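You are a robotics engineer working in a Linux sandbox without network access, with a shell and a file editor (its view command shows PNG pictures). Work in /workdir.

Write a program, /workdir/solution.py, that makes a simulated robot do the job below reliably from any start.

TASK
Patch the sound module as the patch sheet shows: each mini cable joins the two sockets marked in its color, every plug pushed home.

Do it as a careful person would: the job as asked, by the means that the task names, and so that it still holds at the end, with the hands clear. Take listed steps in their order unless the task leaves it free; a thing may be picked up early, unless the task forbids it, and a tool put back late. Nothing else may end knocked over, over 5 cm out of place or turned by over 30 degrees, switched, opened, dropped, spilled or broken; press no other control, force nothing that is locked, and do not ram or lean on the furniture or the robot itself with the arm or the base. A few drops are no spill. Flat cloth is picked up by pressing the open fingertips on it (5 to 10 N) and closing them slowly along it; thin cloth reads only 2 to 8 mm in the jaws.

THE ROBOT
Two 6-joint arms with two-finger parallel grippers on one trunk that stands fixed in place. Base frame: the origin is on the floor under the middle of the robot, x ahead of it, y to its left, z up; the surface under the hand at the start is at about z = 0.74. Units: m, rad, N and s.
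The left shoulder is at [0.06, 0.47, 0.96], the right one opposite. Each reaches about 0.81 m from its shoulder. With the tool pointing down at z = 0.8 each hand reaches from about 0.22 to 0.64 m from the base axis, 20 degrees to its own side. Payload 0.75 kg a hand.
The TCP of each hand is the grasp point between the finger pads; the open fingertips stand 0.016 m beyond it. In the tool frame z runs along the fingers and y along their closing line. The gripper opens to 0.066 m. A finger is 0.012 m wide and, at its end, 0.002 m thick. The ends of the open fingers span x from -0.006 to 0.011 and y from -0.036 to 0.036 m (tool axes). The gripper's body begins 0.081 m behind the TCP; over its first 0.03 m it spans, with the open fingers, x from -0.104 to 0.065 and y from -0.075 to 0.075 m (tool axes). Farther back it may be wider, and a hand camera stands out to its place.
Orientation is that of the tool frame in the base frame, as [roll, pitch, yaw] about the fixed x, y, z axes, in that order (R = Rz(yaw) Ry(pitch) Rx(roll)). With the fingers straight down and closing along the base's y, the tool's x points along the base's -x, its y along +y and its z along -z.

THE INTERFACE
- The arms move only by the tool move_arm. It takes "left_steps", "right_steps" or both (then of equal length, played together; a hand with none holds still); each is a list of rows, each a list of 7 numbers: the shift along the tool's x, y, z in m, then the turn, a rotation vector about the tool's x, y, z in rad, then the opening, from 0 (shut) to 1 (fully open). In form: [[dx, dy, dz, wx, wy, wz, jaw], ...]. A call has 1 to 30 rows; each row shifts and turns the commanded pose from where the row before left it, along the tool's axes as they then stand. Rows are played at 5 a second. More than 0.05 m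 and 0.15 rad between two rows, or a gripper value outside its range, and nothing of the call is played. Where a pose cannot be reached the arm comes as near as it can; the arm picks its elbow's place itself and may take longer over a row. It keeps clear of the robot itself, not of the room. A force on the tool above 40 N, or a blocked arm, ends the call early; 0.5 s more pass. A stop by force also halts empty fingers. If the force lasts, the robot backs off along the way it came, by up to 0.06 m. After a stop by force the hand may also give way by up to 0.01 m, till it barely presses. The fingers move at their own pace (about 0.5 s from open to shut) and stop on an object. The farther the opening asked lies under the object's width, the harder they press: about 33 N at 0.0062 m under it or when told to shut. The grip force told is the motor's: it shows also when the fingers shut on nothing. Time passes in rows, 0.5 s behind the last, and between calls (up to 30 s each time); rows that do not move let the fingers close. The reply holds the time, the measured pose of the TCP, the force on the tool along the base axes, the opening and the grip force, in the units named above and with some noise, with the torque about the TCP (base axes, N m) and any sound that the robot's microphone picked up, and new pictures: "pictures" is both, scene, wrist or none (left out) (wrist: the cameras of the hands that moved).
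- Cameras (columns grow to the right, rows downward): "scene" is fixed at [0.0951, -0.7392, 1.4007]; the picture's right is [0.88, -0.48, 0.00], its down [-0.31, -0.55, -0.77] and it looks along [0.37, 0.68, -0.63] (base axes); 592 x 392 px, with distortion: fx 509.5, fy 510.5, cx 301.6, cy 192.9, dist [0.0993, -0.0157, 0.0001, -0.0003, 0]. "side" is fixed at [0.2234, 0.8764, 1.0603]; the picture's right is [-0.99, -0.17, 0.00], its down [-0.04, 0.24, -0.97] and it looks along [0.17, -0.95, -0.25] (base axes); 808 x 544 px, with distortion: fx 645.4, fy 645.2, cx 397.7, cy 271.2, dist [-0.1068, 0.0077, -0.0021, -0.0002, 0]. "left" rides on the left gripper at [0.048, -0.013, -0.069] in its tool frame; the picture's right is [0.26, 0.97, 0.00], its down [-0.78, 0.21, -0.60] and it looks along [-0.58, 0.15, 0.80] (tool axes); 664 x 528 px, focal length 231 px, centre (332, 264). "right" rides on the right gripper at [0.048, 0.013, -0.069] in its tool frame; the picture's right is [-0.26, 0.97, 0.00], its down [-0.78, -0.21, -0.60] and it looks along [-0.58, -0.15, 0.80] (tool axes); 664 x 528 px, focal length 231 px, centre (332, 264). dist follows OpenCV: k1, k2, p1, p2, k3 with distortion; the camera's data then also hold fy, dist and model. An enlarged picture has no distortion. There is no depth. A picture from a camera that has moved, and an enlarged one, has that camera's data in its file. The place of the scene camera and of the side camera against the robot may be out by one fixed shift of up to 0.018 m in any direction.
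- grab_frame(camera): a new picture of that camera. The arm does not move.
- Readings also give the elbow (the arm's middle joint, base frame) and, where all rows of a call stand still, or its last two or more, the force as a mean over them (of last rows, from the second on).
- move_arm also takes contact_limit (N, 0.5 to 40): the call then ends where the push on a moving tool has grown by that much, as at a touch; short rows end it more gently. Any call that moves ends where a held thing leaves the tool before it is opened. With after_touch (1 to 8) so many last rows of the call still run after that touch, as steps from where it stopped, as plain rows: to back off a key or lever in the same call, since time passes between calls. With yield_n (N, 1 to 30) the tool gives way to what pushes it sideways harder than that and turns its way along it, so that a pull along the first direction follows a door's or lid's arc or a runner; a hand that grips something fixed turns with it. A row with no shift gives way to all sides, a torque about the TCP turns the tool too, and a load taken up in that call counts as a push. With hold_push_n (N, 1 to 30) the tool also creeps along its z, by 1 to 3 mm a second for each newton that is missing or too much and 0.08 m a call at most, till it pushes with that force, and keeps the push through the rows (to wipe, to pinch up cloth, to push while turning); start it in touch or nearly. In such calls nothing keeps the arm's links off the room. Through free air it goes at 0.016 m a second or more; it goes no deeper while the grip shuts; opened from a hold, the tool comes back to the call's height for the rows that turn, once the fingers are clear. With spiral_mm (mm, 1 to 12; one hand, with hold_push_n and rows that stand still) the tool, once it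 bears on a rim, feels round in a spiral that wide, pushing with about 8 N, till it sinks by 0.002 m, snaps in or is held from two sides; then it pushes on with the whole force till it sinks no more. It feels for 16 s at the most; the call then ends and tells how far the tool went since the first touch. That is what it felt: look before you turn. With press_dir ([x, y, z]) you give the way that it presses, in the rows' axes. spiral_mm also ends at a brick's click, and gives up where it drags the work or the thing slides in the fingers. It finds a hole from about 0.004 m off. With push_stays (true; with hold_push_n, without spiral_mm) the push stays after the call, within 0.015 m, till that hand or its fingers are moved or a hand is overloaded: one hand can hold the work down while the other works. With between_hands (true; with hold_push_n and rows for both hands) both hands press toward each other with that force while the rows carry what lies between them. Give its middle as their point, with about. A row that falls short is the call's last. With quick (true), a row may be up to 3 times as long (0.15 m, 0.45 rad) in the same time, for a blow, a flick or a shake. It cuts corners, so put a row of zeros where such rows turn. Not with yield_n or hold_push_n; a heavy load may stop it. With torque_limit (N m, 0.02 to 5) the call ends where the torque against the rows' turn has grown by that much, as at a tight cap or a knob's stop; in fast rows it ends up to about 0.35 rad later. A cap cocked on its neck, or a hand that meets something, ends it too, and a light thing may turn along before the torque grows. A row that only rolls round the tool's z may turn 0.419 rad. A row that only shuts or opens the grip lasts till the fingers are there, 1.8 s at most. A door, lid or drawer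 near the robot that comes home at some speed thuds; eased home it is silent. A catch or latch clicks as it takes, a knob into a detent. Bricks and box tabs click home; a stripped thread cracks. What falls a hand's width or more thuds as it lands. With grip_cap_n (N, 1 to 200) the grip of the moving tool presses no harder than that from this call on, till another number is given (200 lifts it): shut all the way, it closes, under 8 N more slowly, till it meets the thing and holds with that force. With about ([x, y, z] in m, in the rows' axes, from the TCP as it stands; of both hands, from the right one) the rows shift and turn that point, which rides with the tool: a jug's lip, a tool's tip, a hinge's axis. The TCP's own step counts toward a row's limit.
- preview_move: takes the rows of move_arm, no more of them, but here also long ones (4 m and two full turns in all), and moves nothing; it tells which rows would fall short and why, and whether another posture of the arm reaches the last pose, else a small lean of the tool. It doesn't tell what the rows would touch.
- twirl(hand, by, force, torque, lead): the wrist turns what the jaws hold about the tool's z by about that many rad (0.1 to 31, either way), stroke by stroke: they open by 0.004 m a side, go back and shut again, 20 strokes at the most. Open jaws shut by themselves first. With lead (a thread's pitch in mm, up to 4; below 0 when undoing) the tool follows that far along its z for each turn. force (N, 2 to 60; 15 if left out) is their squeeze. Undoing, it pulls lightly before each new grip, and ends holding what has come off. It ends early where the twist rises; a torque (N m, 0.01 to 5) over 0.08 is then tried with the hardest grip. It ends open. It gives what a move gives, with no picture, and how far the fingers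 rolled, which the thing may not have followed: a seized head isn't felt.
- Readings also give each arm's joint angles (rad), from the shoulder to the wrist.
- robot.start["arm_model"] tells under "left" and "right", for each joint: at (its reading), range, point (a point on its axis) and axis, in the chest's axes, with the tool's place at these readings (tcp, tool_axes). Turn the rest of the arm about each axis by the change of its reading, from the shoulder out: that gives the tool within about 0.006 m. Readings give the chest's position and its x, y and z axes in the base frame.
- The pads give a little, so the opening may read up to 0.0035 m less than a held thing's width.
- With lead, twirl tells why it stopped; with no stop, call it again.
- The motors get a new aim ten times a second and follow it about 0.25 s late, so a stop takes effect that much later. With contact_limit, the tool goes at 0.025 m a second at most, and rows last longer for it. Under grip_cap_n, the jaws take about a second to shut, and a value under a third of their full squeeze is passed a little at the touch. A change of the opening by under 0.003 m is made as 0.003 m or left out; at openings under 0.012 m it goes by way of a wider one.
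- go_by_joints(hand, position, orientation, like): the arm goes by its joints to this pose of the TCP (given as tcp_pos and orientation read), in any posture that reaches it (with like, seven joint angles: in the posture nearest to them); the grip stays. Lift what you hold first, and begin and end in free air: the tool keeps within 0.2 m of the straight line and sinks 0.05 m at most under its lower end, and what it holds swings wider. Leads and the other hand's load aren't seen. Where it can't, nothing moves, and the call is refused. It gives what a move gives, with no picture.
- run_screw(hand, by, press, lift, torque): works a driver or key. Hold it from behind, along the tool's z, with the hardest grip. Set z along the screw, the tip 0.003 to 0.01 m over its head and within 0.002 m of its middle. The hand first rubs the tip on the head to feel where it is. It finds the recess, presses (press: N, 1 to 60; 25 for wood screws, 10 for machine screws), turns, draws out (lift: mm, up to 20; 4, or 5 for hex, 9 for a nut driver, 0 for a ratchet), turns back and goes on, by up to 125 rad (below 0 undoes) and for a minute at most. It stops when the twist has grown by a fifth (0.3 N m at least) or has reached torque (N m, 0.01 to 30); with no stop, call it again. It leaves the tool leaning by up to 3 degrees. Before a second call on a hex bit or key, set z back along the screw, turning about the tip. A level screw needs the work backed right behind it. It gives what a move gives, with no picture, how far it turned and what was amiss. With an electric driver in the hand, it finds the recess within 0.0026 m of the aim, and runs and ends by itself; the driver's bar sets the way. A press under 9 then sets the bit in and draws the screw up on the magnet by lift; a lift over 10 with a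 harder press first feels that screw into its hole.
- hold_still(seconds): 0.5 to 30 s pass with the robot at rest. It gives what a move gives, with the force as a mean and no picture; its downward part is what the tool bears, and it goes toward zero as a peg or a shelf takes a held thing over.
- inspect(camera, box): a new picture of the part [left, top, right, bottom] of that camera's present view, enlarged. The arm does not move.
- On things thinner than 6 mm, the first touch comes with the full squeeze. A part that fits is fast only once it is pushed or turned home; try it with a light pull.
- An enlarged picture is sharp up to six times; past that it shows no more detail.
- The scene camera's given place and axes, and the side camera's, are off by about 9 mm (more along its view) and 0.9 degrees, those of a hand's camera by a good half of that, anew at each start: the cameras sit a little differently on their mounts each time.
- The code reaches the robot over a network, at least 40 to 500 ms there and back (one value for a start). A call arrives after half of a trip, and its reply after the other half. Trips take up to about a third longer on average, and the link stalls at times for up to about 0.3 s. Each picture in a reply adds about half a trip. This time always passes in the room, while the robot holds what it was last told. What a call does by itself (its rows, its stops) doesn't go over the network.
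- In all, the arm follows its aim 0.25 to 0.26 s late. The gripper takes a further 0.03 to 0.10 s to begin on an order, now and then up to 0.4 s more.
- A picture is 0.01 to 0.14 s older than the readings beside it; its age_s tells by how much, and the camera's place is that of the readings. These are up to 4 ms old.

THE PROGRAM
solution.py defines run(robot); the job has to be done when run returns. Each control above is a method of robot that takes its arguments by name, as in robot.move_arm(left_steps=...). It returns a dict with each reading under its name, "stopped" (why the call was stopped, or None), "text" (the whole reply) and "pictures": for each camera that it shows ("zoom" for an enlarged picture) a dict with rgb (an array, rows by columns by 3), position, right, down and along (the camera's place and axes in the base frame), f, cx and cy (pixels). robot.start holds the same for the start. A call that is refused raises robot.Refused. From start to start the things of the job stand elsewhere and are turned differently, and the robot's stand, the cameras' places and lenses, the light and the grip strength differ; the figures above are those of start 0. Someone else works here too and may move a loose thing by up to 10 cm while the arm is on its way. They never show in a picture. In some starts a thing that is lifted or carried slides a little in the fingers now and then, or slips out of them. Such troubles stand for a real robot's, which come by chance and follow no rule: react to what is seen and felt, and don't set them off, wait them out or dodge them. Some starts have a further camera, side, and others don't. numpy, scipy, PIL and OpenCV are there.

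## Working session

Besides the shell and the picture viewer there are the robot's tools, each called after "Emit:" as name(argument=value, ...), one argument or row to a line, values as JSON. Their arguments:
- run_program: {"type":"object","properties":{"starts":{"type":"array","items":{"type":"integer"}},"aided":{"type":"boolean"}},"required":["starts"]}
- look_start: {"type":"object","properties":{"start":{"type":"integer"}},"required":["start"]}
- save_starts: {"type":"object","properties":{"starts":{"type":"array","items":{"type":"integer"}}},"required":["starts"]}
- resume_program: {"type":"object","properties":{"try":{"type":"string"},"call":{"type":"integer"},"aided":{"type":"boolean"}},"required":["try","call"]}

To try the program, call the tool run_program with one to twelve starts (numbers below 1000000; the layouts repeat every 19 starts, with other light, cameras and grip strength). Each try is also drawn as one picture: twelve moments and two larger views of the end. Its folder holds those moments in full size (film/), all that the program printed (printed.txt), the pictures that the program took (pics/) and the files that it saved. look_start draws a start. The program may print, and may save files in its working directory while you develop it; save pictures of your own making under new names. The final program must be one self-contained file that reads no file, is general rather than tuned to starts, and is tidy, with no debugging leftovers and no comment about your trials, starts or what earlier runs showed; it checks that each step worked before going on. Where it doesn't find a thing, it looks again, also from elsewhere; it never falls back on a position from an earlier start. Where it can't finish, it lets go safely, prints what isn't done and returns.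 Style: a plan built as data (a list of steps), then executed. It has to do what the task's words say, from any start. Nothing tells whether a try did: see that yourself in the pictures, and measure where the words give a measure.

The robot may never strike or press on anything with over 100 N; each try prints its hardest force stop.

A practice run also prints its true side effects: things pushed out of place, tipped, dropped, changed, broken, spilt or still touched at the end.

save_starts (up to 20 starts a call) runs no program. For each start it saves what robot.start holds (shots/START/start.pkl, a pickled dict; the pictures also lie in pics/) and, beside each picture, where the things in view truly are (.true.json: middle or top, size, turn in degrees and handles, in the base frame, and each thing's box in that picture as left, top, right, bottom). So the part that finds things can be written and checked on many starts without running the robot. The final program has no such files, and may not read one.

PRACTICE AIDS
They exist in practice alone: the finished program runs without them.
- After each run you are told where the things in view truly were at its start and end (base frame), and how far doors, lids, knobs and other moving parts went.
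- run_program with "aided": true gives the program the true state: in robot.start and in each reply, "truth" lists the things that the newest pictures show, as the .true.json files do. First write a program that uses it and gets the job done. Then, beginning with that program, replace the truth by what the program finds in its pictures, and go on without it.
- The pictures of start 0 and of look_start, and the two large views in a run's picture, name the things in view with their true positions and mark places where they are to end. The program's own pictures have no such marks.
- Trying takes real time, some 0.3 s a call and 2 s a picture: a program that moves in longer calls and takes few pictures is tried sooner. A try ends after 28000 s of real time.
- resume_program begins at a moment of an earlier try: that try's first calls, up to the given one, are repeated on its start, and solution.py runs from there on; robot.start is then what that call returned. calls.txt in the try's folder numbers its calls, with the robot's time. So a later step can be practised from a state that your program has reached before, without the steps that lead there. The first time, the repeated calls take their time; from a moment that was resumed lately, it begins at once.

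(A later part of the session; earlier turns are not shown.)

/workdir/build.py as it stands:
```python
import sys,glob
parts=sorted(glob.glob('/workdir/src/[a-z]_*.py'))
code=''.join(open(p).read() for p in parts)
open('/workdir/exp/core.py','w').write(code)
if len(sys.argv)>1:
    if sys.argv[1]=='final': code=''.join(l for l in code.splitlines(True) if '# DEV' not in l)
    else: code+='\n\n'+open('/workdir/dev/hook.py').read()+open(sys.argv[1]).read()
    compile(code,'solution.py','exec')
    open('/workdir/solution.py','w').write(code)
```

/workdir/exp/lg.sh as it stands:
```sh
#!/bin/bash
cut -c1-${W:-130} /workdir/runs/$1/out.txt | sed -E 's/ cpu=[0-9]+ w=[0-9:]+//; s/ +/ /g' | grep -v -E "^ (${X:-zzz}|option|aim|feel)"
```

```bash
cd /workdir; python3 build.py dev/d2.py; rm -rf src_032; cp -r src src_032
```

```text
(no output)
```

Emit:
run_program(
  starts=[1000,1001,1002,1003,1004,1005,1006,1007,1008,1009,1010,1029],
)

```text
start 1000: the program ran to its end; ended at 400 s after 280 calls; force stops 2, the hardest at 40 N; side effects: red mini b is still touched; picture: runs/032_start1000/film.png
truly, at the start (base frame, m): yellow mini cable middle [0.452, 0.273, 0.742]; yellow mini plug middle [0.356, 0.298, 0.745], turned -93.0 degrees; yellow mini plug middle [0.354, 0.26, 0.745], turned -93.0 degrees; green mini cable middle [0.566, 0.117, 0.742]; green mini plug middle [0.471, 0.143, 0.745], turned -94.0 degrees; green mini plug middle [0.468, 0.105, 0.745], turned -94.0 degrees; red mini cable middle [0.653, -0.38, 0.742]; red mini plug middle [0.555, -0.373, 0.745], turned -83.0 degrees; red mini plug middle [0.559, -0.411, 0.745], turned -83.0 degrees; purple mini cable middle [0.555, 0.244, 0.742]; purple mini plug middle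 [0.458, 0.22, 0.745], turned -65.0 degrees; purple mini plug middle [0.474, 0.185, 0.745], turned -65.0 degrees; blue mini cable middle [0.45, -0.31, 0.742]; blue mini plug middle [0.351, -0.295, 0.745], turned -87.0 degrees; blue mini plug middle [0.353, -0.333, 0.745], turned -87.0 degrees; orange mini cable middle [0.463, -0.421, 0.742]
truly, at the end (base frame, m): yellow mini cable middle [0.452, 0.273, 0.742]; yellow mini plug middle [0.356, 0.298, 0.745], turned -93.0 degrees; yellow mini plug middle [0.354, 0.26, 0.745], turned -93.0 degrees; green mini cable middle [0.56, -0.021, 0.844]; green mini plug middle [0.543, 0.069, 0.759], turned 173.0 degrees; green mini plug middle [0.507, -0.084, 0.797], turned -165.0 degrees; red mini cable middle [0.581, -0.33, 0.862]; red mini plug middle [0.544, -0.363, 0.749], turned -129.0 degrees; red mini plug middle [0.561, -0.439, 0.91], turned -7.0 degrees; purple mini cable middle [0.556, 0.24, 0.742]; purple mini plug middle [0.458, 0.22, 0.746], turned -65.0 degrees; purple mini plug middle [0.481, 0.17, 0.745], turned -57.0 degrees; blue mini cable middle [0.45, -0.31, 0.742]; blue mini plug middle [0.351, -0.295, 0.745], turned -87.0 degrees; blue mini plug middle [0.353, -0.333, 0.745], turned -87.0 degrees; orange mini cable middle [0.463, -0.421, 0.742]

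start 1001: the program ran to its end; ended at 386 s after 295 calls; force stops 0; side effects: none; picture: runs/032_start1001/film.png
truly, at the start (base frame, m): yellow mini cable middle [0.596, 0.455, 0.742]; yellow mini plug middle [0.498, 0.443, 0.745], turned -72.0 degrees; yellow mini plug middle [0.51, 0.407, 0.745], turned -72.0 degrees; green mini cable middle [0.473, 0.273, 0.742]; green mini plug middle [0.377, 0.3, 0.745], turned -94.0 degrees; green mini plug middle [0.374, 0.262, 0.745], turned -95.0 degrees; red mini cable middle [0.511, -0.224, 0.742]; red mini plug middle [0.413, -0.213, 0.745], turned -85.0 degrees; red mini plug middle [0.416, -0.251, 0.745], turned -85.0 degrees; purple mini cable middle [0.604, 0.355, 0.742]; purple mini plug middle [0.505, 0.366, 0.745], turned -85.0 degrees; purple mini plug middle [0.509, 0.328, 0.745], turned -85.0 degrees; blue mini cable middle [0.56, -0.156, 0.742]; blue mini plug middle [0.461, -0.142, 0.745], turned -87.0 degrees; blue mini plug middle [0.463, -0.18, 0.745], turned -87.0 degrees; orange mini cable middle [0.553, -0.351, 0.742]
truly, at the end (base frame, m): yellow mini cable middle [0.465, 0.075, 0.811]; yellow mini plug middle [0.478, 0.166, 0.796], turned -110.0 degrees; yellow mini plug middle [0.468, 0.025, 0.796], turned -97.0 degrees; green mini cable middle [0.473, 0.274, 0.742]; green mini plug middle [0.378, 0.3, 0.745], turned -94.0 degrees; green mini plug middle [0.374, 0.262, 0.745], turned -95.0 degrees; red mini cable middle [0.511, -0.225, 0.742]; red mini plug middle [0.412, -0.213, 0.746], turned -87.0 degrees; red mini plug middle [0.416, -0.251, 0.746], turned -86.0 degrees; purple mini cable middle [0.604, 0.355, 0.742]; purple mini plug middle [0.505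, 0.366, 0.745], turned -85.0 degrees; purple mini plug middle [0.509, 0.328, 0.745], turned -85.0 degrees; blue mini cable middle [0.462, -0.017, 0.823]; blue mini plug middle [0.419, -0.019, 0.796], turned -124.0 degrees; blue mini plug middle [0.506, -0.072, 0.796], turned -25.0 degrees; orange mini cable middle [0.552, -0.351, 0.743]

start 1002: the program ran to its end; ended at 403 s after 302 calls; force stops 1, the hardest at 49 N; side effects: module rate was changed; orange mini a is still touched; picture: runs/032_start1002/film.png
truly, at the start (base frame, m): yellow mini cable middle [0.628, 0.35, 0.742]; yellow mini plug middle [0.531, 0.331, 0.745], turned -68.0 degrees; yellow mini plug middle [0.545, 0.296, 0.745], turned -68.0 degrees; green mini cable middle [0.576, 0.158, 0.742]; green mini plug middle [0.488, 0.178, 0.745], turned -102.0 degrees; green mini plug middle [0.48, 0.141, 0.745], turned -102.0 degrees; red mini cable middle [0.466, -0.341, 0.742]; red mini plug middle [0.371, -0.312, 0.745], turned -96.0 degrees; red mini plug middle [0.367, -0.35, 0.745], turned -96.0 degrees; purple mini cable middle [0.492, 0.208, 0.742]; purple mini plug middle [0.395, 0.212, 0.745], turned -87.0 degrees; purple mini plug middle [0.397, 0.174, 0.745], turned -87.0 degrees; blue mini cable middle [0.557, -0.292, 0.742]; blue mini plug middle [0.461, -0.265, 0.745], turned -94.0 degrees; blue mini plug middle [0.458, -0.303, 0.745], turned -94.0 degrees; orange mini cable middle [0.602, -0.458, 0.742]
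truly, at the end (base frame, m): yellow mini cable middle [0.628, 0.35, 0.742]; yellow mini plug middle [0.531, 0.331, 0.745], turned -68.0 degrees; yellow mini plug middle [0.545, 0.296, 0.745], turned -68.0 degrees; green mini cable middle [0.576, 0.158, 0.742]; green mini plug middle [0.488, 0.178, 0.745], turned -102.0 degrees; green mini plug middle [0.48, 0.141, 0.745], turned -102.0 degrees; red mini cable middle [0.463, -0.124, 0.826]; red mini plug middle [0.433, -0.08, 0.796], turned -121.0 degrees; red mini plug middle [0.524, -0.125, 0.796], turned -71.0 degrees; purple mini cable middle [0.492, 0.208, 0.742]; purple mini plug middle [0.395, 0.212, 0.745], turned -87.0 degrees; purple mini plug middle [0.397, 0.174, 0.745], turned -87.0 degrees; blue mini cable middle [0.557, -0.292, 0.742]; blue mini plug middle [0.461, -0.268, 0.745], turned -92.0 degrees; blue mini plug middle [0.458, -0.303, 0.745], turned -94.0 degrees; orange mini cable middle [0.389, -0.154, 0.784]

start 1003: the program ran to its end; ended at 403 s after 242 calls; force stops 0; side effects: green mini b is still touched; picture: runs/032_start1003/film.png
truly, at the start (base frame, m): yellow mini cable middle [0.4, 0.426, 0.742]; yellow mini plug middle [0.301, 0.432, 0.745], turned -82.0 degrees; yellow mini plug middle [0.306, 0.395, 0.745], turned -82.0 degrees; green mini cable middle [0.488, 0.258, 0.742]; green mini plug middle [0.421, 0.29, 0.745], turned -127.0 degrees; green mini plug middle [0.398, 0.26, 0.745], turned -127.0 degrees; red mini cable middle [0.54, -0.212, 0.743]; red mini plug middle [0.442, -0.207, 0.746], turned -82.0 degrees; red mini plug middle [0.446, -0.245, 0.745], turned -82.0 degrees; purple mini cable middle [0.411, 0.324, 0.742];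 purple mini plug middle [0.318, 0.349, 0.745], turned -100.0 degrees; purple mini plug middle [0.311, 0.312, 0.745], turned -100.0 degrees; blue mini cable middle [0.414, -0.196, 0.742]; blue mini plug middle [0.321, -0.162, 0.745], turned -99.0 degrees; blue mini plug middle [0.315, -0.199, 0.745], turned -99.0 degrees; orange mini cable middle [0.352, -0.328, 0.742]
truly, at the end (base frame, m): yellow mini cable middle [0.4, 0.426, 0.742]; yellow mini plug middle [0.301, 0.432, 0.745], turned -82.0 degrees; yellow mini plug middle [0.306, 0.395, 0.745], turned -82.0 degrees; green mini cable middle [0.422, 0.061, 0.816]; green mini plug middle [0.392, 0.128, 0.796], turned -165.0 degrees; green mini plug middle [0.389, 0.079, 0.809], turned -91.0 degrees; red mini cable middle [0.54, -0.212, 0.743]; red mini plug middle [0.442, -0.207, 0.746], turned -82.0 degrees; red mini plug middle [0.446, -0.245, 0.745], turned -82.0 degrees; purple mini cable middle [0.391, 0.058, 0.804]; purple mini plug middle [0.347, 0.129, 0.796], turned -169.0 degrees; purple mini plug middle [0.388, -0.013, 0.796], turned -59.0 degrees; blue mini cable middle [0.414, -0.196, 0.742]; blue mini plug middle [0.321, -0.162, 0.745], turned -99.0 degrees; blue mini plug middle [0.315, -0.199, 0.745], turned -99.0 degrees; orange mini cable middle [0.352, -0.328, 0.742]

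start 1004: the program ran to its end; ended at 401 s after 331 calls; force stops 0; side effects: module tempo was changed; picture: runs/032_start1004/film.png
truly, at the start (base frame, m): yellow mini cable middle [0.557, 0.347, 0.744]; yellow mini plug middle [0.46, 0.383, 0.746], turned -103.0 degrees; yellow mini plug middle [0.462, 0.345, 0.746], turned -101.0 degrees; green mini cable middle [0.427, 0.222, 0.742]; green mini plug middle [0.334, 0.259, 0.745], turned -97.0 degrees; green mini plug middle [0.33, 0.222, 0.745], turned -97.0 degrees; red mini cable middle [0.58, -0.282, 0.744]; red mini plug middle [0.475, -0.288, 0.745], turned -80.0 degrees; red mini plug middle [0.496, -0.324, 0.745], turned -79.0 degrees; purple mini cable middle [0.517, 0.294, 0.742]; purple mini plug middle [0.42, 0.287, 0.745], turned -75.0 degrees; purple mini plug middle [0.426, 0.253, 0.745], turned -74.0 degrees; blue mini cable middle [0.574, -0.246, 0.742]; blue mini plug middle [0.486, -0.208, 0.745], turned -101.0 degrees; blue mini plug middle [0.472, -0.242, 0.745], turned -103.0 degrees; orange mini cable middle [0.41, -0.327, 0.742]
truly, at the end (base frame, m): yellow mini cable middle [0.449, 0.059, 0.81]; yellow mini plug middle [0.476, 0.111, 0.796], turned 65.0 degrees; yellow mini plug middle [0.473, -0.029, 0.796], turned -179.0 degrees; green mini cable middle [0.427, 0.212, 0.743]; green mini plug middle [0.334, 0.257, 0.746], turned -104.0 degrees; green mini plug middle [0.334, 0.221, 0.746], turned -102.0 degrees; red mini cable middle [0.579, -0.284, 0.743]; red mini plug middle [0.488, -0.314, 0.746], turned -63.0 degrees; red mini plug middle [0.492, -0.327, 0.746], turned -72.0 degrees; purple mini cable middle [0.517, 0.294, 0.742]; purple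 mini plug middle [0.419, 0.286, 0.746], turned -76.0 degrees; purple mini plug middle [0.426, 0.253, 0.746], turned -73.0 degrees; blue mini cable middle [0.483, -0.071, 0.819]; blue mini plug middle [0.426, -0.076, 0.796], turned -150.0 degrees; blue mini plug middle [0.515, -0.125, 0.796], turned -18.0 degrees; orange mini cable middle [0.41, -0.327, 0.742]

start 1005: the program ran to its end; ended at 393 s after 292 calls; force stops 0; side effects: none; picture: runs/032_start1005/film.png
truly, at the start (base frame, m): yellow mini cable middle [0.475, 0.471, 0.742]; yellow mini plug middle [0.378, 0.489, 0.745], turned -89.0 degrees; yellow mini plug middle [0.378, 0.451, 0.745], turned -89.0 degrees; green mini cable middle [0.386, 0.322, 0.742]; green mini plug middle [0.289, 0.341, 0.745], turned -89.0 degrees; green mini plug middle [0.29, 0.303, 0.745], turned -89.0 degrees; red mini cable middle [0.441, -0.199, 0.742]; red mini plug middle [0.344, -0.18, 0.745], turned -90.0 degrees; red mini plug middle [0.344, -0.218, 0.745], turned -90.0 degrees; purple mini cable middle [0.381, 0.384, 0.742]; purple mini plug middle [0.287, 0.416, 0.745], turned -98.0 degrees; purple mini plug middle [0.282, 0.378, 0.745], turned -98.0 degrees; blue mini cable middle [0.434, -0.076, 0.742]; blue mini plug middle [0.335, -0.1, 0.745], turned -55.0 degrees; blue mini plug middle [0.357, -0.131, 0.745], turned -55.0 degrees; orange mini cable middle [0.446, -0.283, 0.742]
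truly, at the end (base frame, m): yellow mini cable middle [0.475, 0.471, 0.742]; yellow mini plug middle [0.378, 0.489, 0.745], turned -89.0 degrees; yellow mini plug middle [0.378, 0.451, 0.745], turned -89.0 degrees; green mini cable middle [0.386, 0.321, 0.742]; green mini plug middle [0.289, 0.338, 0.746], turned -92.0 degrees; green mini plug middle [0.29, 0.303, 0.745], turned -89.0 degrees; red mini cable middle [0.441, -0.199, 0.742]; red mini plug middle [0.344, -0.18, 0.745], turned -90.0 degrees; red mini plug middle [0.344, -0.218, 0.745], turned -90.0 degrees; purple mini cable middle [0.383, 0.09, 0.817]; purple mini plug middle [0.424, 0.036, 0.796], turned -84.0 degrees; purple mini plug middle [0.365, 0.171, 0.796], turned -165.0 degrees; blue mini cable middle [0.434, -0.076, 0.742]; blue mini plug middle [0.335, -0.1, 0.745], turned -55.0 degrees; blue mini plug middle [0.357, -0.131, 0.745], turned -55.0 degrees; orange mini cable middle [0.439, 0.078, 0.857]

start 1006: the program ran to its end; ended at 364 s after 245 calls; force stops 0; side effects: none; picture: runs/032_start1006/film.png
truly, at the start (base frame, m): yellow mini cable middle [0.45, 0.267, 0.742]; yellow mini plug middle [0.355, 0.238, 0.745], turned -62.0 degrees; yellow mini plug middle [0.373, 0.204, 0.745], turned -62.0 degrees; green mini cable middle [0.593, 0.167, 0.744]; green mini plug middle [0.525, 0.203, 0.745], turned -99.0 degrees; green mini plug middle [0.519, 0.165, 0.745], turned -99.0 degrees; red mini cable middle [0.612, -0.326, 0.742]; red mini plug middle [0.514, -0.335, 0.745], turned -74.0 degrees; red mini plug middle [0.524, -0.371, 0.745], turned -74.0 degrees; purple mini cable middle [0.549, 0.248, 0.743]; purple mini plug middle [0.451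, 0.26, 0.746], turned -86.0 degrees; purple mini plug middle [0.453, 0.222, 0.745], turned -85.0 degrees; blue mini cable middle [0.521, -0.229, 0.742]; blue mini plug middle [0.423, -0.252, 0.745], turned -57.0 degrees; blue mini plug middle [0.443, -0.283, 0.745], turned -57.0 degrees; orange mini cable middle [0.476, -0.478, 0.742]
truly, at the end (base frame, m): yellow mini cable middle [0.476, 0.015, 0.818]; yellow mini plug middle [0.468, -0.07, 0.796], turned 36.0 degrees; yellow mini plug middle [0.477, 0.071, 0.796], turned -19.0 degrees; green mini cable middle [0.498, 0.006, 0.804]; green mini plug middle [0.471, -0.023, 0.796], turned -90.0 degrees; green mini plug middle [0.474, 0.024, 0.796], turned -114.0 degrees; red mini cable middle [0.612, -0.326, 0.742]; red mini plug middle [0.514, -0.335, 0.745], turned -74.0 degrees; red mini plug middle [0.524, -0.371, 0.745], turned -74.0 degrees; purple mini cable middle [0.513, 0.262, 0.742]; purple mini plug middle [0.42, 0.232, 0.746], turned -62.0 degrees; purple mini plug middle [0.434, 0.201, 0.746], turned -62.0 degrees; blue mini cable middle [0.52, -0.229, 0.742]; blue mini plug middle [0.418, -0.248, 0.746], turned -62.0 degrees; blue mini plug middle [0.443, -0.283, 0.746], turned -58.0 degrees; orange mini cable middle [0.476, -0.478, 0.742]

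start 1007: the program ran to its end; ended at 403 s after 254 calls; force stops 0; side effects: blue mini b is still touched; picture: runs/032_start1007/film.png
truly, at the start (base frame, m): yellow mini cable middle [0.493, 0.395, 0.742]; yellow mini plug middle [0.394, 0.391, 0.745], turned -76.0 degrees; yellow mini plug middle [0.403, 0.354, 0.745], turned -76.0 degrees; green mini cable middle [0.554, 0.212, 0.742]; green mini plug middle [0.501, 0.23, 0.745], turned -100.0 degrees; green mini plug middle [0.494, 0.192, 0.745], turned -100.0 degrees; red mini cable middle [0.402, -0.258, 0.747]; red mini plug middle [0.305, -0.271, 0.745], turned -70.0 degrees; red mini plug middle [0.318, -0.306, 0.745], turned -70.0 degrees; purple mini cable middle [0.44, 0.289, 0.742]; purple mini plug middle [0.345, 0.263, 0.745], turned -64.0 degrees; purple mini plug middle [0.361, 0.229, 0.745], turned -64.0 degrees; blue mini cable middle [0.491, -0.252, 0.742]; blue mini plug middle [0.406, -0.2, 0.745], turned -110.0 degrees; blue mini plug middle [0.393, -0.236, 0.745], turned -110.0 degrees; orange mini cable middle [0.488, -0.416, 0.742]
truly, at the end (base frame, m): yellow mini cable middle [0.493, 0.395, 0.742]; yellow mini plug middle [0.394, 0.391, 0.745], turned -76.0 degrees; yellow mini plug middle [0.403, 0.354, 0.745], turned -76.0 degrees; green mini cable middle [0.553, 0.212, 0.745]; green mini plug middle [0.504, 0.223, 0.746], turned -94.0 degrees; green mini plug middle [0.494, 0.192, 0.746], turned -100.0 degrees; red mini cable middle [0.484, -0.013, 0.868]; red mini plug middle [0.512, -0.068, 0.796], turned -32.0 degrees; red mini plug middle [0.419, -0.027, 0.796], turned 115.0 degrees; purple mini cable middle [0.435, 0.3, 0.742];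 purple mini plug middle [0.344, 0.263, 0.745], turned -59.0 degrees; purple mini plug middle [0.363, 0.23, 0.745], turned -57.0 degrees; blue mini cable middle [0.507, -0.091, 0.843]; blue mini plug middle [0.422, -0.074, 0.796], turned 152.0 degrees; blue mini plug middle [0.524, -0.107, 0.884], turned -89.0 degrees; orange mini cable middle [0.488, -0.416, 0.742]

start 1008: the program ran to its end; ended at 401 s after 316 calls; force stops 0; side effects: red mini a is still touched; red mini b is still touched; picture: runs/032_start1008/film.png
truly, at the start (base frame, m): yellow mini cable middle [0.414, 0.289, 0.742]; yellow mini plug middle [0.315, 0.285, 0.745], turned -77.0 degrees; yellow mini plug middle [0.324, 0.248, 0.745], turned -77.0 degrees; green mini cable middle [0.445, 0.129, 0.744]; green mini plug middle [0.347, 0.141, 0.746], turned -87.0 degrees; green mini plug middle [0.35, 0.103, 0.745], turned -86.0 degrees; red mini cable middle [0.502, -0.425, 0.742]; red mini plug middle [0.422, -0.367, 0.745], turned -115.0 degrees; red mini plug middle [0.406, -0.401, 0.745], turned -115.0 degrees; purple mini cable middle [0.368, 0.151, 0.742]; purple mini plug middle [0.272, 0.175, 0.745], turned -92.0 degrees; purple mini plug middle [0.27, 0.137, 0.745], turned -92.0 degrees; blue mini cable middle [0.414, -0.298, 0.742]; blue mini plug middle [0.317, -0.317, 0.745], turned -68.0 degrees; blue mini plug middle [0.331, -0.352, 0.745], turned -68.0 degrees; orange mini cable middle [0.38, -0.383, 0.746]
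truly, at the end (base frame, m): yellow mini cable middle [0.424, -0.047, 0.859]; yellow mini plug middle [0.371, 0.02, 0.796], turned -115.0 degrees; yellow mini plug middle [0.39, -0.12, 0.796], turned -164.0 degrees; green mini cable middle [0.43, -0.058, 0.845]; green mini plug middle [0.384, -0.073, 0.796], turned -30.0 degrees; green mini plug middle [0.377, -0.027, 0.796], turned -92.0 degrees; red mini cable middle [0.441, -0.067, 0.888]; red mini plug middle [0.441, -0.161, 0.814], turned -22.0 degrees; red mini plug middle [0.45, -0.004, 0.909], turned -76.0 degrees; purple mini cable middle [0.368, 0.146, 0.742]; purple mini plug middle [0.272, 0.175, 0.746], turned -97.0 degrees; purple mini plug middle [0.27, 0.137, 0.746], turned -94.0 degrees; blue mini cable middle [0.414, -0.297, 0.742]; blue mini plug middle [0.317, -0.317, 0.745], turned -68.0 degrees; blue mini plug middle [0.331, -0.352, 0.746], turned -68.0 degrees; orange mini cable middle [0.48, -0.335, 0.752]

start 1009: the program ran to its end; ended at 402 s after 322 calls; force stops 0; side effects: purple mini a is still touched; purple mini b is still touched; blue mini is still touched; orange mini is still touched; picture: runs/032_start1009/film.png
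truly, at the start (base frame, m): yellow mini cable middle [0.45, 0.451, 0.742]; yellow mini plug middle [0.351, 0.452, 0.745], turned -79.0 degrees; yellow mini plug middle [0.358, 0.415, 0.745], turned -79.0 degrees; green mini cable middle [0.405, 0.241, 0.742]; green mini plug middle [0.311, 0.273, 0.745], turned -98.0 degrees; green mini plug middle [0.306, 0.235, 0.745], turned -98.0 degrees; red mini cable middle [0.508, -0.262, 0.743]; red mini plug middle [0.418, -0.223, 0.745], turned -103.0 degrees; red mini plug middle [0.409, -0.259, 0.746], turned -100.0 degrees; purple mini cable middle [0.387, 0.347, 0.742]; purple mini plug middle [0.287, 0.347, 0.745], turned -79.0 degrees; purple mini plug middle [0.295, 0.31, 0.745], turned -79.0 degrees; blue mini cable middle [0.407, -0.263, 0.745]; blue mini plug middle [0.338, -0.189, 0.745], turned -129.0 degrees; blue mini plug middle [0.32, -0.221, 0.745], turned -125.0 degrees; orange mini cable middle [0.403, -0.307, 0.742]
truly, at the end (base frame, m): yellow mini cable middle [0.45, 0.451, 0.743]; yellow mini plug middle [0.351, 0.452, 0.745], turned -79.0 degrees; yellow mini plug middle [0.358, 0.415, 0.746], turned -80.0 degrees; green mini cable middle [0.405, 0.241, 0.742]; green mini plug middle [0.311, 0.273, 0.745], turned -98.0 degrees; green mini plug middle [0.306, 0.235, 0.745], turned -98.0 degrees; red mini cable middle [0.503, -0.218, 0.745]; red mini plug middle [0.41, -0.195, 0.746], turned 69.0 degrees; red mini plug middle [0.414, -0.178, 0.746], turned 75.0 degrees; purple mini cable middle [0.462, 0.022, 0.906]; purple mini plug middle [0.45, 0.125, 0.902], turned -121.0 degrees; purple mini plug middle [0.405, -0.03, 0.796], turned 169.0 degrees; blue mini cable middle [0.438,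 -0.021, 0.807]; blue mini plug middle [0.361, -0.028, 0.796], turned -56.0 degrees; blue mini plug middle [0.448, -0.079, 0.796], turned -16.0 degrees; orange mini cable middle [0.346, -0.019, 0.829]

start 1010: the program ran to its end; ended at 163 s after 97 calls; force stops 0; side effects: none; picture: runs/032_start1010/film.png
truly, at the start (base frame, m): yellow mini cable middle [0.457, 0.362, 0.742]; yellow mini plug middle [0.364, 0.398, 0.745], turned -100.0 degrees; yellow mini plug middle [0.357, 0.361, 0.745], turned -100.0 degrees; green mini cable middle [0.586, 0.23, 0.752]; green mini plug middle [0.511, 0.282, 0.745], turned -116.0 degrees; green mini plug middle [0.494, 0.246, 0.745], turned -116.0 degrees; red mini cable middle [0.561, -0.242, 0.744]; red mini plug middle [0.464, -0.222, 0.746], turned -94.0 degrees; red mini plug middle [0.465, -0.248, 0.746], turned -98.0 degrees; purple mini cable middle [0.535, 0.306, 0.743]; purple mini plug middle [0.446, 0.357, 0.746], turned -111.0 degrees; purple mini plug middle [0.439, 0.317, 0.745], turned -110.0 degrees; blue mini cable middle [0.484, -0.194, 0.742]; blue mini plug middle [0.391, -0.171, 0.745], turned -101.0 degrees; blue mini plug middle [0.384, -0.208, 0.745], turned -101.0 degrees; orange mini cable middle [0.482, -0.253, 0.742]
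truly, at the end (base frame, m): yellow mini cable middle [0.456, 0.356, 0.743]; yellow mini plug middle [0.364, 0.397, 0.746], turned -107.0 degrees; yellow mini plug middle [0.359, 0.362, 0.746], turned -106.0 degrees; green mini cable middle [0.586, 0.23, 0.752]; green mini plug middle [0.511, 0.281, 0.746], turned -116.0 degrees; green mini plug middle [0.494, 0.246, 0.746], turned -116.0 degrees; red mini cable middle [0.561, -0.242, 0.744]; red mini plug middle [0.464, -0.222, 0.746], turned -94.0 degrees; red mini plug middle [0.465, -0.248, 0.746], turned -98.0 degrees; purple mini cable middle [0.513, 0.041, 0.824]; purple mini plug middle [0.497, -0.026, 0.796], turned -147.0 degrees; purple mini plug middle [0.46, 0.117, 0.796], turned -92.0 degrees; blue mini cable middle [0.484, -0.194, 0.742]; blue mini plug middle [0.391, -0.171, 0.745], turned -101.0 degrees; blue mini plug middle [0.384, -0.208, 0.745], turned -101.0 degrees; orange mini cable middle [0.482, -0.253, 0.742]

start 1029: the program ran to its end; ended at 139 s after 101 calls; force stops 0; side effects: none; picture: runs/032_start1029/film.png
truly, at the start (base frame, m): yellow mini cable middle [0.457, 0.362, 0.742]; yellow mini plug middle [0.364, 0.398, 0.745], turned -100.0 degrees; yellow mini plug middle [0.357, 0.361, 0.745], turned -100.0 degrees; green mini cable middle [0.586, 0.23, 0.752]; green mini plug middle [0.511, 0.282, 0.745], turned -116.0 degrees; green mini plug middle [0.494, 0.246, 0.745], turned -116.0 degrees; red mini cable middle [0.561, -0.242, 0.744]; red mini plug middle [0.464, -0.222, 0.746], turned -94.0 degrees; red mini plug middle [0.465, -0.248, 0.746], turned -98.0 degrees; purple mini cable middle [0.535, 0.306, 0.743]; purple mini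 plug middle [0.446, 0.357, 0.746], turned -111.0 degrees; purple mini plug middle [0.439, 0.317, 0.745], turned -110.0 degrees; blue mini cable middle [0.484, -0.194, 0.742]; blue mini plug middle [0.391, -0.171, 0.745], turned -101.0 degrees; blue mini plug middle [0.384, -0.208, 0.745], turned -101.0 degrees; orange mini cable middle [0.482, -0.253, 0.742]
truly, at the end (base frame, m): yellow mini cable middle [0.457, 0.356, 0.743]; yellow mini plug middle [0.363, 0.396, 0.746], turned -107.0 degrees; yellow mini plug middle [0.362, 0.359, 0.746], turned -105.0 degrees; green mini cable middle [0.586, 0.23, 0.752]; green mini plug middle [0.511, 0.281, 0.746], turned -116.0 degrees; green mini plug middle [0.494, 0.246, 0.746], turned -116.0 degrees; red mini cable middle [0.561, -0.242, 0.744]; red mini plug middle [0.464, -0.222, 0.746], turned -94.0 degrees; red mini plug middle [0.465, -0.248, 0.746], turned -98.0 degrees; purple mini cable middle [0.508, 0.063, 0.824]; purple mini plug middle [0.497, -0.026, 0.796], turned -121.0 degrees; purple mini plug middle [0.461, 0.117, 0.796], turned -30.0 degrees; blue mini cable middle [0.484, -0.194, 0.742]; blue mini plug middle [0.391, -0.171, 0.745], turned -101.0 degrees; blue mini plug middle [0.384, -0.208, 0.745], turned -101.0 degrees; orange mini cable middle [0.482, -0.253, 0.742]
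```

```bash
cd /workdir; for s in 1000 1002 1004; do echo "=== $s"; W=120 X="grip|pin|over|home|approach|flanks|resting|regrip|panel|hover|standing|try|drive|swivel|shut|touch|crossing" exp/lg.sh 032_start$s | cut -c1-140; done
```

```text
=== 1000
[8 t=9] pick green
 pick [1.36, 10.49, 0.54, inf] left [0.437 0.15 0.734] 85.0 0.024499999999999997
[20 t=27] swivel left
[29 t=42] lift left
[32 t=56] take_hanging right
[47 t=72] take_hanging left
[47 t=72] spread
[64 t=97] spread
[67 t=103] hover ('right', (1, 2), 48)
[69 t=106] enter ('right', (1, 2), 48)
[81 t=119] push_home ('right', (1, 2), 48)
 HEARD 82 heard: snap
 INJECTED drop
 HEARD 88 heard: thud
green: the green cable slipped out of the left hand
[90 t=132] recover green
[92 t=134] pick green
 pick [1.96, inf] left [0.497 0.107 0.741] 115.0 0.024499999999999997
 STOPPED 104 stopped in row 5 (left hand): the force on the tool passed its limit at 40 N (the readings are from after
green: a move ended early (stopped in row 5 (left hand): the force on the tool passed its limit at 40 N (the readings ar
[104 t=149] recover green
[106 t=152] pick green
 pick [2.89, inf] left [0.527 0.096 0.731] 115.0 0.024499999999999997
 not seen 0.025
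 not seen 0.045
 not seen 0.07
green: the green plug is not where it was expected
[118 t=165] recover green
[120 t=168] pick green
 pick [inf, inf] left [ 0.729 -0.096 0.725] 75.0 0.0215
green: no green plug was found within reach
[149 t=213] recover green
[149 t=213] pick green
 pick [inf, inf] left [ 0.723 -0.197 0.798] 75.0 0.0215
 pick [5.19, inf] left [0.531 0.093 0.731] 115.0 0.0215
 not seen 0.025
 not seen 0.045
 not seen 0.07
green: the green plug is not where it was expected
[169 t=238] recover green
[171 t=241] pick green
 pick [4.72, inf] left [0.527 0.095 0.751] 115.0 0.024499999999999997
 not seen 0.025
 not seen 0.045
green: the left hand cannot go straight there
[182 t=251] recover green
[184 t=254] pick green
 pick [1.61, inf] left [0.537 0.102 0.706] 115.0 0.024499999999999997
 not seen 0.025
 not seen 0.045
 not seen 0.07
green: the green plug is not where it was expected
[194 t=269] recover green
[196 t=272] pick green
 pick [3.29, inf] left [0.529 0.09 0.753] 115.0 0.0215
 not seen 0.025
 not seen 0.045
green: the left hand cannot go straight there
[207 t=287] recover green
[209 t=290] pick green
 pick [2.06, inf] left [0.534 0.099 0.716] 115.0 0.024499999999999997
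 not seen 0.025
 not seen 0.045
 not seen 0.07
green: the green plug is not where it was expected
[219 t=306] recover green
[221 t=309] pick green
 pick [4.39, inf] left [0.535 0.102 0.721] 115.0 0.024499999999999997
 not seen 0.025
 not seen 0.045
 not seen 0.07
green: the green plug is not where it was expected
[231 t=324] recover green
[233 t=326] pick green
 pick [2.81, inf] left [0.525 0.094 0.724] 115.0 0.0215
 STOPPED 243 stopped in row 9 (left hand): the force on the tool passed its limit at 40 N (the readings are from after
green: a move ended early (stopped in row 9 (left hand): the force on the tool passed its limit at 40 N (the readings ar
[244 t=344] recover green
[246 t=346] pick green
 pick [4.44, inf] left [0.529 0.09 0.754] 115.0 0.0215
 not seen 0.025
 not seen 0.045
 not seen 0.07
green: the green plug is not where it was expected
[260 t=362] recover green
[262 t=365] put_down
[262 t=365] pick red
 pick [inf, 0.53, inf, 0.67] right [ 0.529 -0.418 0.738] 85.0 0.024499999999999997
[273 t=378] swivel right
[278 t=390] lift right
Traceback (most recent call last):
 File "solution.py", line 975, in route
 self.play(tracks, eased=any(arm.grip for arm in goals))
 ~~~~~~~~~^^^^^^^^^^^^^^^^^^^^^^^^^^^^^^^^^^^^^^^^^^^^^^
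 File "solution.py", line 866, in play
 reply = self.command({arm: resampled(aim, way, marks) for arm, aim in aims.items()}, free=True, **options)
 File "solution.py", line 844, in command
 reply = self.read(self.robot.move_arm(**rows, **options))
 ~~~~~~~~~~~~~~~~~~~^^^^^^^^^^^^^^^^^^^
 File "solution.py", line 2207, in f
 if s.t > LIMIT: raise TimeoutError('dev limit')
 ^^^^^^^^^^^^^^^^^^^^^^^^^^^^^^^
TimeoutError: dev limit

=== 1002
[8 t=9] pick red
 pick [inf, 0.4, inf, 0.39] right [ 0.349 -0.342 0.738] 85.0 0.024499999999999997
[18 t=23] swivel right
[27 t=37] lift right
[30 t=50] take_hanging left
[43 t=64] spread
[46 t=70] hover ('right', (2, 4), 48)
[48 t=73] enter ('right', (2, 4), 48)
[58 t=82] push_home ('right', (2, 4), 48)
[59 t=84] take_standing ('right', (2, 4), 48)
 HEARD 65 heard: snap
 INJECTED drop
 HEARD 71 heard: thud
red: the red cable slipped out of the left hand
[73 t=98] recover red
[75 t=101] pick red
 pick [12.0, 17.87] left [0.506 0.062 0.781] 105.0 0.024499999999999997
 STOPPED 93 stopped in row 3 (left hand): the force on the tool passed its limit at 49 N (the readings are from after 
[93 t=116] part left
[100 t=123] pick red
 pick [15.16, 20.33] left [0.508 0.058 0.777] 105.0 0.024499999999999997
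[114 t=135] part left
red: the left hand cannot go straight there
[116 t=136] recover red
[118 t=140] pick red
 pick [11.26, inf] left [0.53 0.055 0.777] 105.0 0.0305
[129 t=151] swivel left
red: the last red plug sits badly in the hand
[139 t=172] recover red
[144 t=177] put_down
[148 t=182] pick red
 pick [2.91, 0.95] right [ 0.355 -0.116 0.745] 75.0 0.024499999999999997
 not seen 0.025
 not seen 0.045
[164 t=206] swivel right
[173 t=219] hover ('right', (0, 3), 48)
[177 t=232] enter ('right', (0, 3), 48)
[187 t=243] push_home ('right', (0, 3), 48)
[188 t=244] take_standing ('right', (0, 3), 48)
 HEARD 194 heard: snap
[198 t=255] pick orange
 pick [inf, 0.49, inf, 0.51] right [ 0.495 -0.409 0.742] 85.0 0.024499999999999997
[209 t=268] swivel right
[218 t=282] lift right
[221 t=295] take_hanging left
[234 t=310] take_hanging right
[234 t=310] spread
[251 t=334] spread
[254 t=339] hover ('right', (1, 5), 48)
[256 t=345] enter ('right', (1, 5), 48)
[272 t=360] push_home ('right', (1, 5), 48)
[273 t=361] take_standing ('right', (1, 5), 48)
 HEARD 279 heard: snap
 INJECTED drop
 HEARD 285 heard: thud
orange: the orange cable slipped out of the left hand
[287 t=377] recover orange
[289 t=380] pick orange
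 pick [9.12, 9.79] left [ 0.478 -0.002 0.777] 115.0 0.024499999999999997
[300 t=393] swivel left
Traceback (most recent call last):
 File "solution.py", line 1503, in swivel
 self.rig.press(arm, poses, (0, 0, 1, 3, 3, 3, 3, 3, 0))
 ~~~~~~~~~~~~~~^^^^^^^^^^^^^^^^^^^^^^^^^^^^^^^^^^^^^^^^^
 File "solution.py", line 910, in press
 reply = self.command({arm: aims})
 File "solution.py", line 844, in command
 reply = self.read(self.robot.move_arm(**rows, **options))
 ~~~~~~~~~~~~~~~~~~~^^^^^^^^^^^^^^^^^^^
 File "solution.py", line 2207, in f
 if s.t > LIMIT: raise TimeoutError('dev limit')
 ^^^^^^^^^^^^^^^^^^^^^^^^^^^^^^^
TimeoutError: dev limit

=== 1004
[10 t=10] pick blue
 pick [inf, 0.91, inf, 0.5] right [ 0.45 -0.241 0.737] 85.0 0.024499999999999997
[20 t=24] swivel right
[25 t=33] lift right
[28 t=46] take_hanging left
[41 t=59] spread
[44 t=65] hover ('right', (2, 5), 48)
[46 t=70] enter ('right', (2, 5), 48)
[58 t=80] push_home ('right', (2, 5), 48)
[59 t=82] take_standing ('right', (2, 5), 48)
 HEARD 65 heard: snap
 INJECTED drop
 HEARD 71 heard: thud
blue: the blue cable slipped out of the left hand
[73 t=96] recover blue
[75 t=98] pick blue
 pick [3.43, 6.29] left [0.478 0.054 0.793] 115.0 0.024499999999999997
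[85 t=107] part left
[100 t=118] pick blue
 pick [2.98, 6.81] left [0.475 0.055 0.792] 105.0 0.024499999999999997
[113 t=131] swivel left
[119 t=146] hover ('left', (0, 4), 48)
[123 t=159] enter ('left', (0, 4), 48)
[133 t=169] push_home ('left', (0, 4), 48)
[134 t=171] take_standing ('left', (0, 4), 48)
 HEARD 140 heard: snap
[144 t=181] pick yellow
 pick [0.45, inf, 0.43, inf] left [0.421 0.374 0.738] 85.0 0.024499999999999997
 neighbour 0.0126
[162 t=199] swivel left
[171 t=212] lift left
[173 t=220] take_hanging right
[188 t=235] spread
[191 t=241] take_hanging left
[191 t=241] spread
 not seen 0.025
[210 t=263] spread
[213 t=269] hover ('right', (1, 3), 48)
[215 t=273] enter ('right', (1, 3), 48)
 sweep [-1. 0.2 4. ] [-0.41 -0.91 0. ]
 sweep [ 0.3 -0.4 4.7] [ 0.4 0.91 -0. ]
[237 t=295] push_home ('right', (1, 3), 48)
 HEARD 238 heard: snap
 INJECTED drop
yellow: the yellow cable slipped out of the left hand
[246 t=306] recover yellow
[248 t=308] pick yellow
 pick [5.01, inf] left [0.43 0.196 0.75 ] 105.0 0.0215
yellow: the left hand did not get the yellow plug alone
[260 t=320] recover yellow
[262 t=322] pick yellow
 pick [8.94, inf] left [0.429 0.19 0.753] 95.0 0.024499999999999997
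 not seen 0.025
 not seen 0.045
 not seen 0.07
yellow: the yellow plug is not where it was expected
[274 t=335] recover yellow
[276 t=337] pick yellow
 pick [3.66, inf] left [0.439 0.205 0.757] 95.0 0.0215
[289 t=348] swivel left
[298 t=364] hover ('left', (1, 0), 48)
[301 t=372] enter ('left', (1, 0), 48)
[316 t=385] push_home ('left', (1, 0), 48)
[317 t=387] take_standing ('left', (1, 0), 48)
 HEARD 323 heard: snap
[327 t=397] look_over
[330 t=399] finish
[330 t=399] put_down
Not done: the green cable is not patched.
Not done: the red cable is not patched.
Not done: the purple cable is not patched.
Not done: the orange cable is not patched.
```

```bash
cd /workdir; for s in 1010 1029; do echo "=== $s"; W=120 X="grip|pin|home|approach|resting|regrip|panel|hover|standing|try|drive|swivel" exp/lg.sh 032_start$s | cut -c1-140 | head -60; done; grep -h -A1 "look_over" runs/032_*/out.txt | grep -v look_over | cut -c1-120;  grep -h -A2 "look_over" runs/032_*/out.txt | grep "   over" | cut -c1-120 | tail -12
```

```text
=== 1010
[8 t=11] pick purple
 pick [0.44, inf, 4.97, inf] left [0.416 0.334 0.738] 85.0 0.024499999999999997
 flanks 0.0 0.0
 over [ -4.9 -4.3 -38.3] [0.4177 0.3298 0.7413] [-0.92 0.39 0.03] [ 0.7 -0.4 0.9]
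 over [-0.1 1.1 -0.9] [0.4175 0.3289 0.7416] [-0.92 0.4 0.02] [-3.7 2. 2.1]
 touch 11.9 short 5.0 0.7559 [-12.7 5.4 15. ]
 shut 0.0099 [-0.6 0.5 -4.1]
[18 t=30] swivel left
[25 t=44] lift left
[28 t=58] take_hanging right
 shut 0.0096 [-3.5 -2.5 -0.4]
[43 t=78] spread
[46 t=85] hover ('left', (0, 1), 48)
[48 t=89] enter ('left', (0, 1), 48)
 crossing 0
[64 t=110] push_home ('left', (0, 1), 48)
[65 t=112] take_standing ('left', (0, 1), 48)
 shut 0.0096 [-0.1 -0.8 -2.6]
 HEARD 71 heard: snap
[75 t=126] hover ('right', (1, 4), 48)
[78 t=133] enter ('right', (1, 4), 48)
 crossing 0
[88 t=147] push_home ('right', (1, 4), 48)
 HEARD 89 heard: snap
[93 t=156] look_over
 over [0.0, 0.0] (np.int64(385), np.float64(0.8790368375872192))
 over [0.0, 0.0] (np.int64(367), np.float64(0.8634668612500113))
[96 t=159] finish
[96 t=159] put_down
Not done: the green cable is not patched.
Not done: the yellow cable is not patched.
Not done: the red cable is not patched.
Not done: the blue cable is not patched.
Not done: the orange cable is not patched.
=== 1029
[8 t=8] pick purple
 pick [0.44, inf, 5.02, inf] left [0.415 0.335 0.737] 85.0 0.024499999999999997
 flanks 0.0 0.0
 over [ -2.7 -4.9 -35.9] [0.4163 0.3305 0.7427] [-0.93 0.38 0.02] [ 0.6 -0.2 2. ]
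 over [-1.6 -1.3 0.1] [0.4164 0.3283 0.7419] [-0.92 0.38 0.02] [-4.8 0.5 2. ]
 touch 10.9 short 4.6 0.7558 [-12.8 5.9 16.2]
 shut 0.0099 [ 0.1 0.6 -3.8]
[18 t=23] swivel left
[23 t=33] lift left
[26 t=45] take_hanging right
 shut 0.0093 [-1. -1.2 0. ]
[39 t=59] spread
[42 t=65] take_hanging left
[42 t=65] spread
 shut 0.0097 [ 0.4 -1.6 0.3]
[57 t=84] spread
[60 t=90] hover ('right', (1, 4), 48)
[62 t=93] enter ('right', (1, 4), 48)
 crossing 0
[72 t=103] push_home ('right', (1, 4), 48)
 HEARD 73 heard: snap
[77 t=110] hover ('left', (0, 1), 48)
[80 t=116] enter ('left', (0, 1), 48)
 crossing 0
[92 t=128] push_home ('left', (0, 1), 48)
 HEARD 93 heard: snap
[97 t=134] look_over
 over [0.0, 0.0] (np.int64(403), np.float64(0.9182663399403737))
 over [0.0, 0.0] (np.int64(382), np.float64(0.8862799477071235))
[100 t=137] finish
[100 t=137] put_down
Not done: the green cable is not patched.
Not done: the yellow cable is not patched.
Not done: the red cable is not patched.
Not done: the blue cable is not patched.
Not done: the orange cable is not patched.
   over [0.0, 0.0, 0.0, 0.0] (np.int64(387), np.float64(0.8917519290481837))
--
   over [0.0, 0.0, 0.0, 0.0] (np.int64(373), np.float64(0.8779547141815772))
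--
   over [0.02, 0.29, 0.0, 0.0] (np.int64(390), np.float64(0.887998796824031))
--
   over [0.0, 0.0, 0.0, 0.0] (np.int64(388), np.float64(0.8889404807281669))
--
   over [0.0, 0.0] (np.int64(385), np.float64(0.8790368375872192))
--
   over [0.0, 0.0] (np.int64(403), np.float64(0.9182663399403737))
   over [0.0, 0.0, 0.0, 0.0] (np.int64(387), np.float64(0.8917519290481837))
   over [0.0, 0.0, 0.26, 0.0] (np.int64(360), np.float64(0.8406075855288261))
   over [0.0, 0.0, 0.0, 0.0] (np.int64(373), np.float64(0.8779547141815772))
   over [0.0, 0.0, 0.0, 0.0] (np.int64(367), np.float64(0.8503426665692911))
   over [0.02, 0.29, 0.0, 0.0] (np.int64(390), np.float64(0.887998796824031))
   over [0.0, 0.0, 0.0, 0.0] (np.int64(373), np.float64(0.8727537194488306))
   over [0.0, 0.0, 0.0, 0.0] (np.int64(388), np.float64(0.8889404807281669))
   over [0.0, 0.0, 0.0, 0.0] (np.int64(401), np.float64(0.9252442341827489))
   over [0.0, 0.0] (np.int64(385), np.float64(0.8790368375872192))
   over [0.0, 0.0] (np.int64(367), np.float64(0.8634668612500113))
   over [0.0, 0.0] (np.int64(403), np.float64(0.9182663399403737))
   over [0.0, 0.0] (np.int64(382), np.float64(0.8862799477071235))
```

```bash
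cd /workdir; for s in 1008 1009; do echo "=== $s"; grep -A7 "INJECTED pull" runs/032_start$s/out.txt | cut -c1-130 | sed -E 's/ +/ /g; s/ cpu=[0-9]+ w=[0-9:]+//' | grep -v -E "INJ|^--|grip" | head -44; done; grep -E "crossing|sweep" runs/032_*/out.txt | grep -v "crossing 0" | cut -c15-100
```

```text
=== 1008
 drive 12 False [-0. -0.1 -3.8] [-5.2 8.9 8.3]
 standing 1.06 [-0.6 0.5 -9.4] [-3.2 2.3] rim 9.0 held [ 0.3 -1.3 -9.6] [-5.2 8.9 8.3]
 STOPPED 71 stopped in row 6 (left hand): the arm was blocked; the commanded pose is now the measured one
 pulled [-0.3 -0.7 0.6]
 standing 1.04 [-0.5 0.2 -7.7] [-1.3 1.9] rim 7.5 held [ 0.2 -1.2 -8. ] [-0.3 -0.7 0.6]
[74 t=102] take_standing ('left', (1, 1), 48)
 standing 1.33 [ 0.3 -0.4 -7.9] [0.5 0.6] rim 7.7 held [ 0.4 6.4 -13.6] [ 1.8 -4.5 -3.3]
 drive 12 False [-2.4 -1.2 -6.6] [-2. -4.5 8.6]
 standing 1.08 [ 1. -0.1 -6. ] [-1. -3.1] rim 5.3 held [ 3.7 1.4 -7.7] [-2. -4.5 8.6]
 pulled [-1.1 -2.8 -1. ]
 standing 0.26 [ -2. -0.3 -13.9] [-3. -2.5] rim 15.3 held [14.1 14.1 39.4] [-1.1 -2.8 -1. ]
 unsure 1.0 -0.0378157694921056
green: the green plug has left its socket
[114 t=144] recover green
 HEARD 203 heard: snap
 drive 12 True [ 0. 0.1 -2.6] [-5.8 4. 3.6]
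 standing 0.98 [ -0.5 0.5 -13.6] [-0.2 0.6] rim 13.8 held [ 0.2 -0.1 -14. ] [-5.8 4. 3.6]
 pulled [-2.9 1. 0.8]
 standing 1.04 [ -0.6 0.6 -10.6] [-0.8 1.8] rim 10.6 held [ 0.5 0.1 -10.8] [-2.9 1. 0.8]
[208 t=263] take_standing ('left', (1, 0), 48)
 standing 1.2 [ -1.3 0.9 -10.6] [-2.3 1.9] rim 10.8 held [ -1.6 0.3 -11. ] [ 2.9 -4.6 -2.3]
 HEARD 233 heard: snap
 drive 12 True [-0.8 -0.1 -3.5] [ 0.3 -0.2 2.2]
 standing 1.06 [ -0.4 -0.1 -12.7] [ 0.2 -0.2] rim 12.9 held [ 0.4 0. -13. ] [ 0.3 -0.2 2.2]
 HEARD 235 heard: pop
 pulled [ 1.3 0.3 -1. ]
 standing 0.33 [ 0. 0.3 -15.7] [-0.8 -0.8] rim 15.4 held [11.1 7. 25.3] [ 1.3 0.3 -1. ]
 unsure 1.0 -0.024180394086975227
=== 1009
 drive 12 False [-0.3 -0.3 -4.1] [-2.6 -1.2 8.7]
 standing 0.79 [-0.3 -0.9 -9.2] [-2. 0.3] rim 9.6 held [-0.2 0.1 -9.5] [-2.6 -1.2 8.7]
 pulled [-1. -0.8 -1.3]
 standing 0.16 [ 0.1 -0.4 -5.1] [ 0.9 -1.4] rim 5.0 held [ 7.3 9.8 32.3] [-1. -0.8 -1.3]
 unsure 1.0 -0.03135638836923725
orange: the orange plug has left its socket
[65 t=90] recover orange
 drive 12 False [ 0.1 0.5 -3.4] [ 0.8 -3.2 5. ]
 standing 0.8 [ 0.2 0.1 -10.1] [2.3 0.8] rim 10.4 held [ -0.4 -0.2 -10.4] [ 0.8 -3.2 5. ]
 pulled [ 0.5 -1.5 0.5]
 standing 0.27 [0.2 1.7 2.8] [0.3 7.3] rim -3.0 held [ 8.7 -6.6 26.9] [ 0.5 -1.5 0.5]
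 unsure 1.0 -0.02621582176094378
orange: the orange plug has left its socket
[86 t=112] recover orange
 drive 12 False [ 0.2 -0.5 -4.7] [-4.3 -2.1 7.1]
 standing 1.03 [ -0.4 -1. -10.3] [-2.8 -2.9] rim 10.1 held [ -1.7 1.1 -10.1] [-4.3 -2.1 7.1]
 pulled [-0.6 -2.1 1.2]
 standing 0.97 [1.6 0.8 3.8] [-2.4 -0.7] rim -4.4 held [-0.3 2.6 4.2] [-0.6 -2.1 1.2]
blue: the blue plug has left its socket
[200 t=254] recover blue
 drive 12 False [-0.9 0.2 -3.4] [-0.8 1.6 6.6]
 standing 0.89 [-2.5 0.7 -8.4] [-5.6 1.8] rim 8.4 held [ 1.4 0.4 -9.3] [-0.8 1.6 6.6]
 pulled [-0.8 1.4 -1.6]
 standing 0.84 [-2.3 0.9 -5.4] [-5.3 2.5] rim 5.4 held [ 2.2 0.9 -6.2] [-0.8 1.4 -1.6]
 HEARD 247 heard: snap
 drive 34 True [-0.9 0.5 -7.8] [ 1.5 -1.7 -2. ]
 standing 0.95 [ -2.7 0.5 -13.5] [-10.5 0.6] rim 12.8 held [ -0.6 1.9 -21.1] [ 1.5 -1.7 -2. ]
 drive 12 False [-0.7 -0.3 -3.9] [-0.1 -3.9 3.5]
 standing 0.99 [-0.7 -0.3 -8.7] [-1. -1.6] rim 8.9 held [-0.1 -0.1 -9.2] [-0.1 -3.9 3.5]
 pulled [ 1.3 3. -0.7]
 standing 0.24 [ 1.6 0.1 -15.5] [ 3.1 -0.8] rim 15.1 held [ 9.1 10. 41. ] [ 1.3 3. -0.7]
 unsure 1.0 -0.03988886937500754
purple: the purple plug has left its socket
[305 t=384] recover purple
1004/out.txt:   crossing 304
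1004/out.txt:   sweep [-1.   0.2  4. ] [-0.41 -0.91  0.  ]
1004/out.txt:   crossing 290
1004/out.txt:   sweep [ 0.3 -0.4  4.7] [ 0.4   0.91 -0.  ]
1004/out.txt:   crossing 283
```

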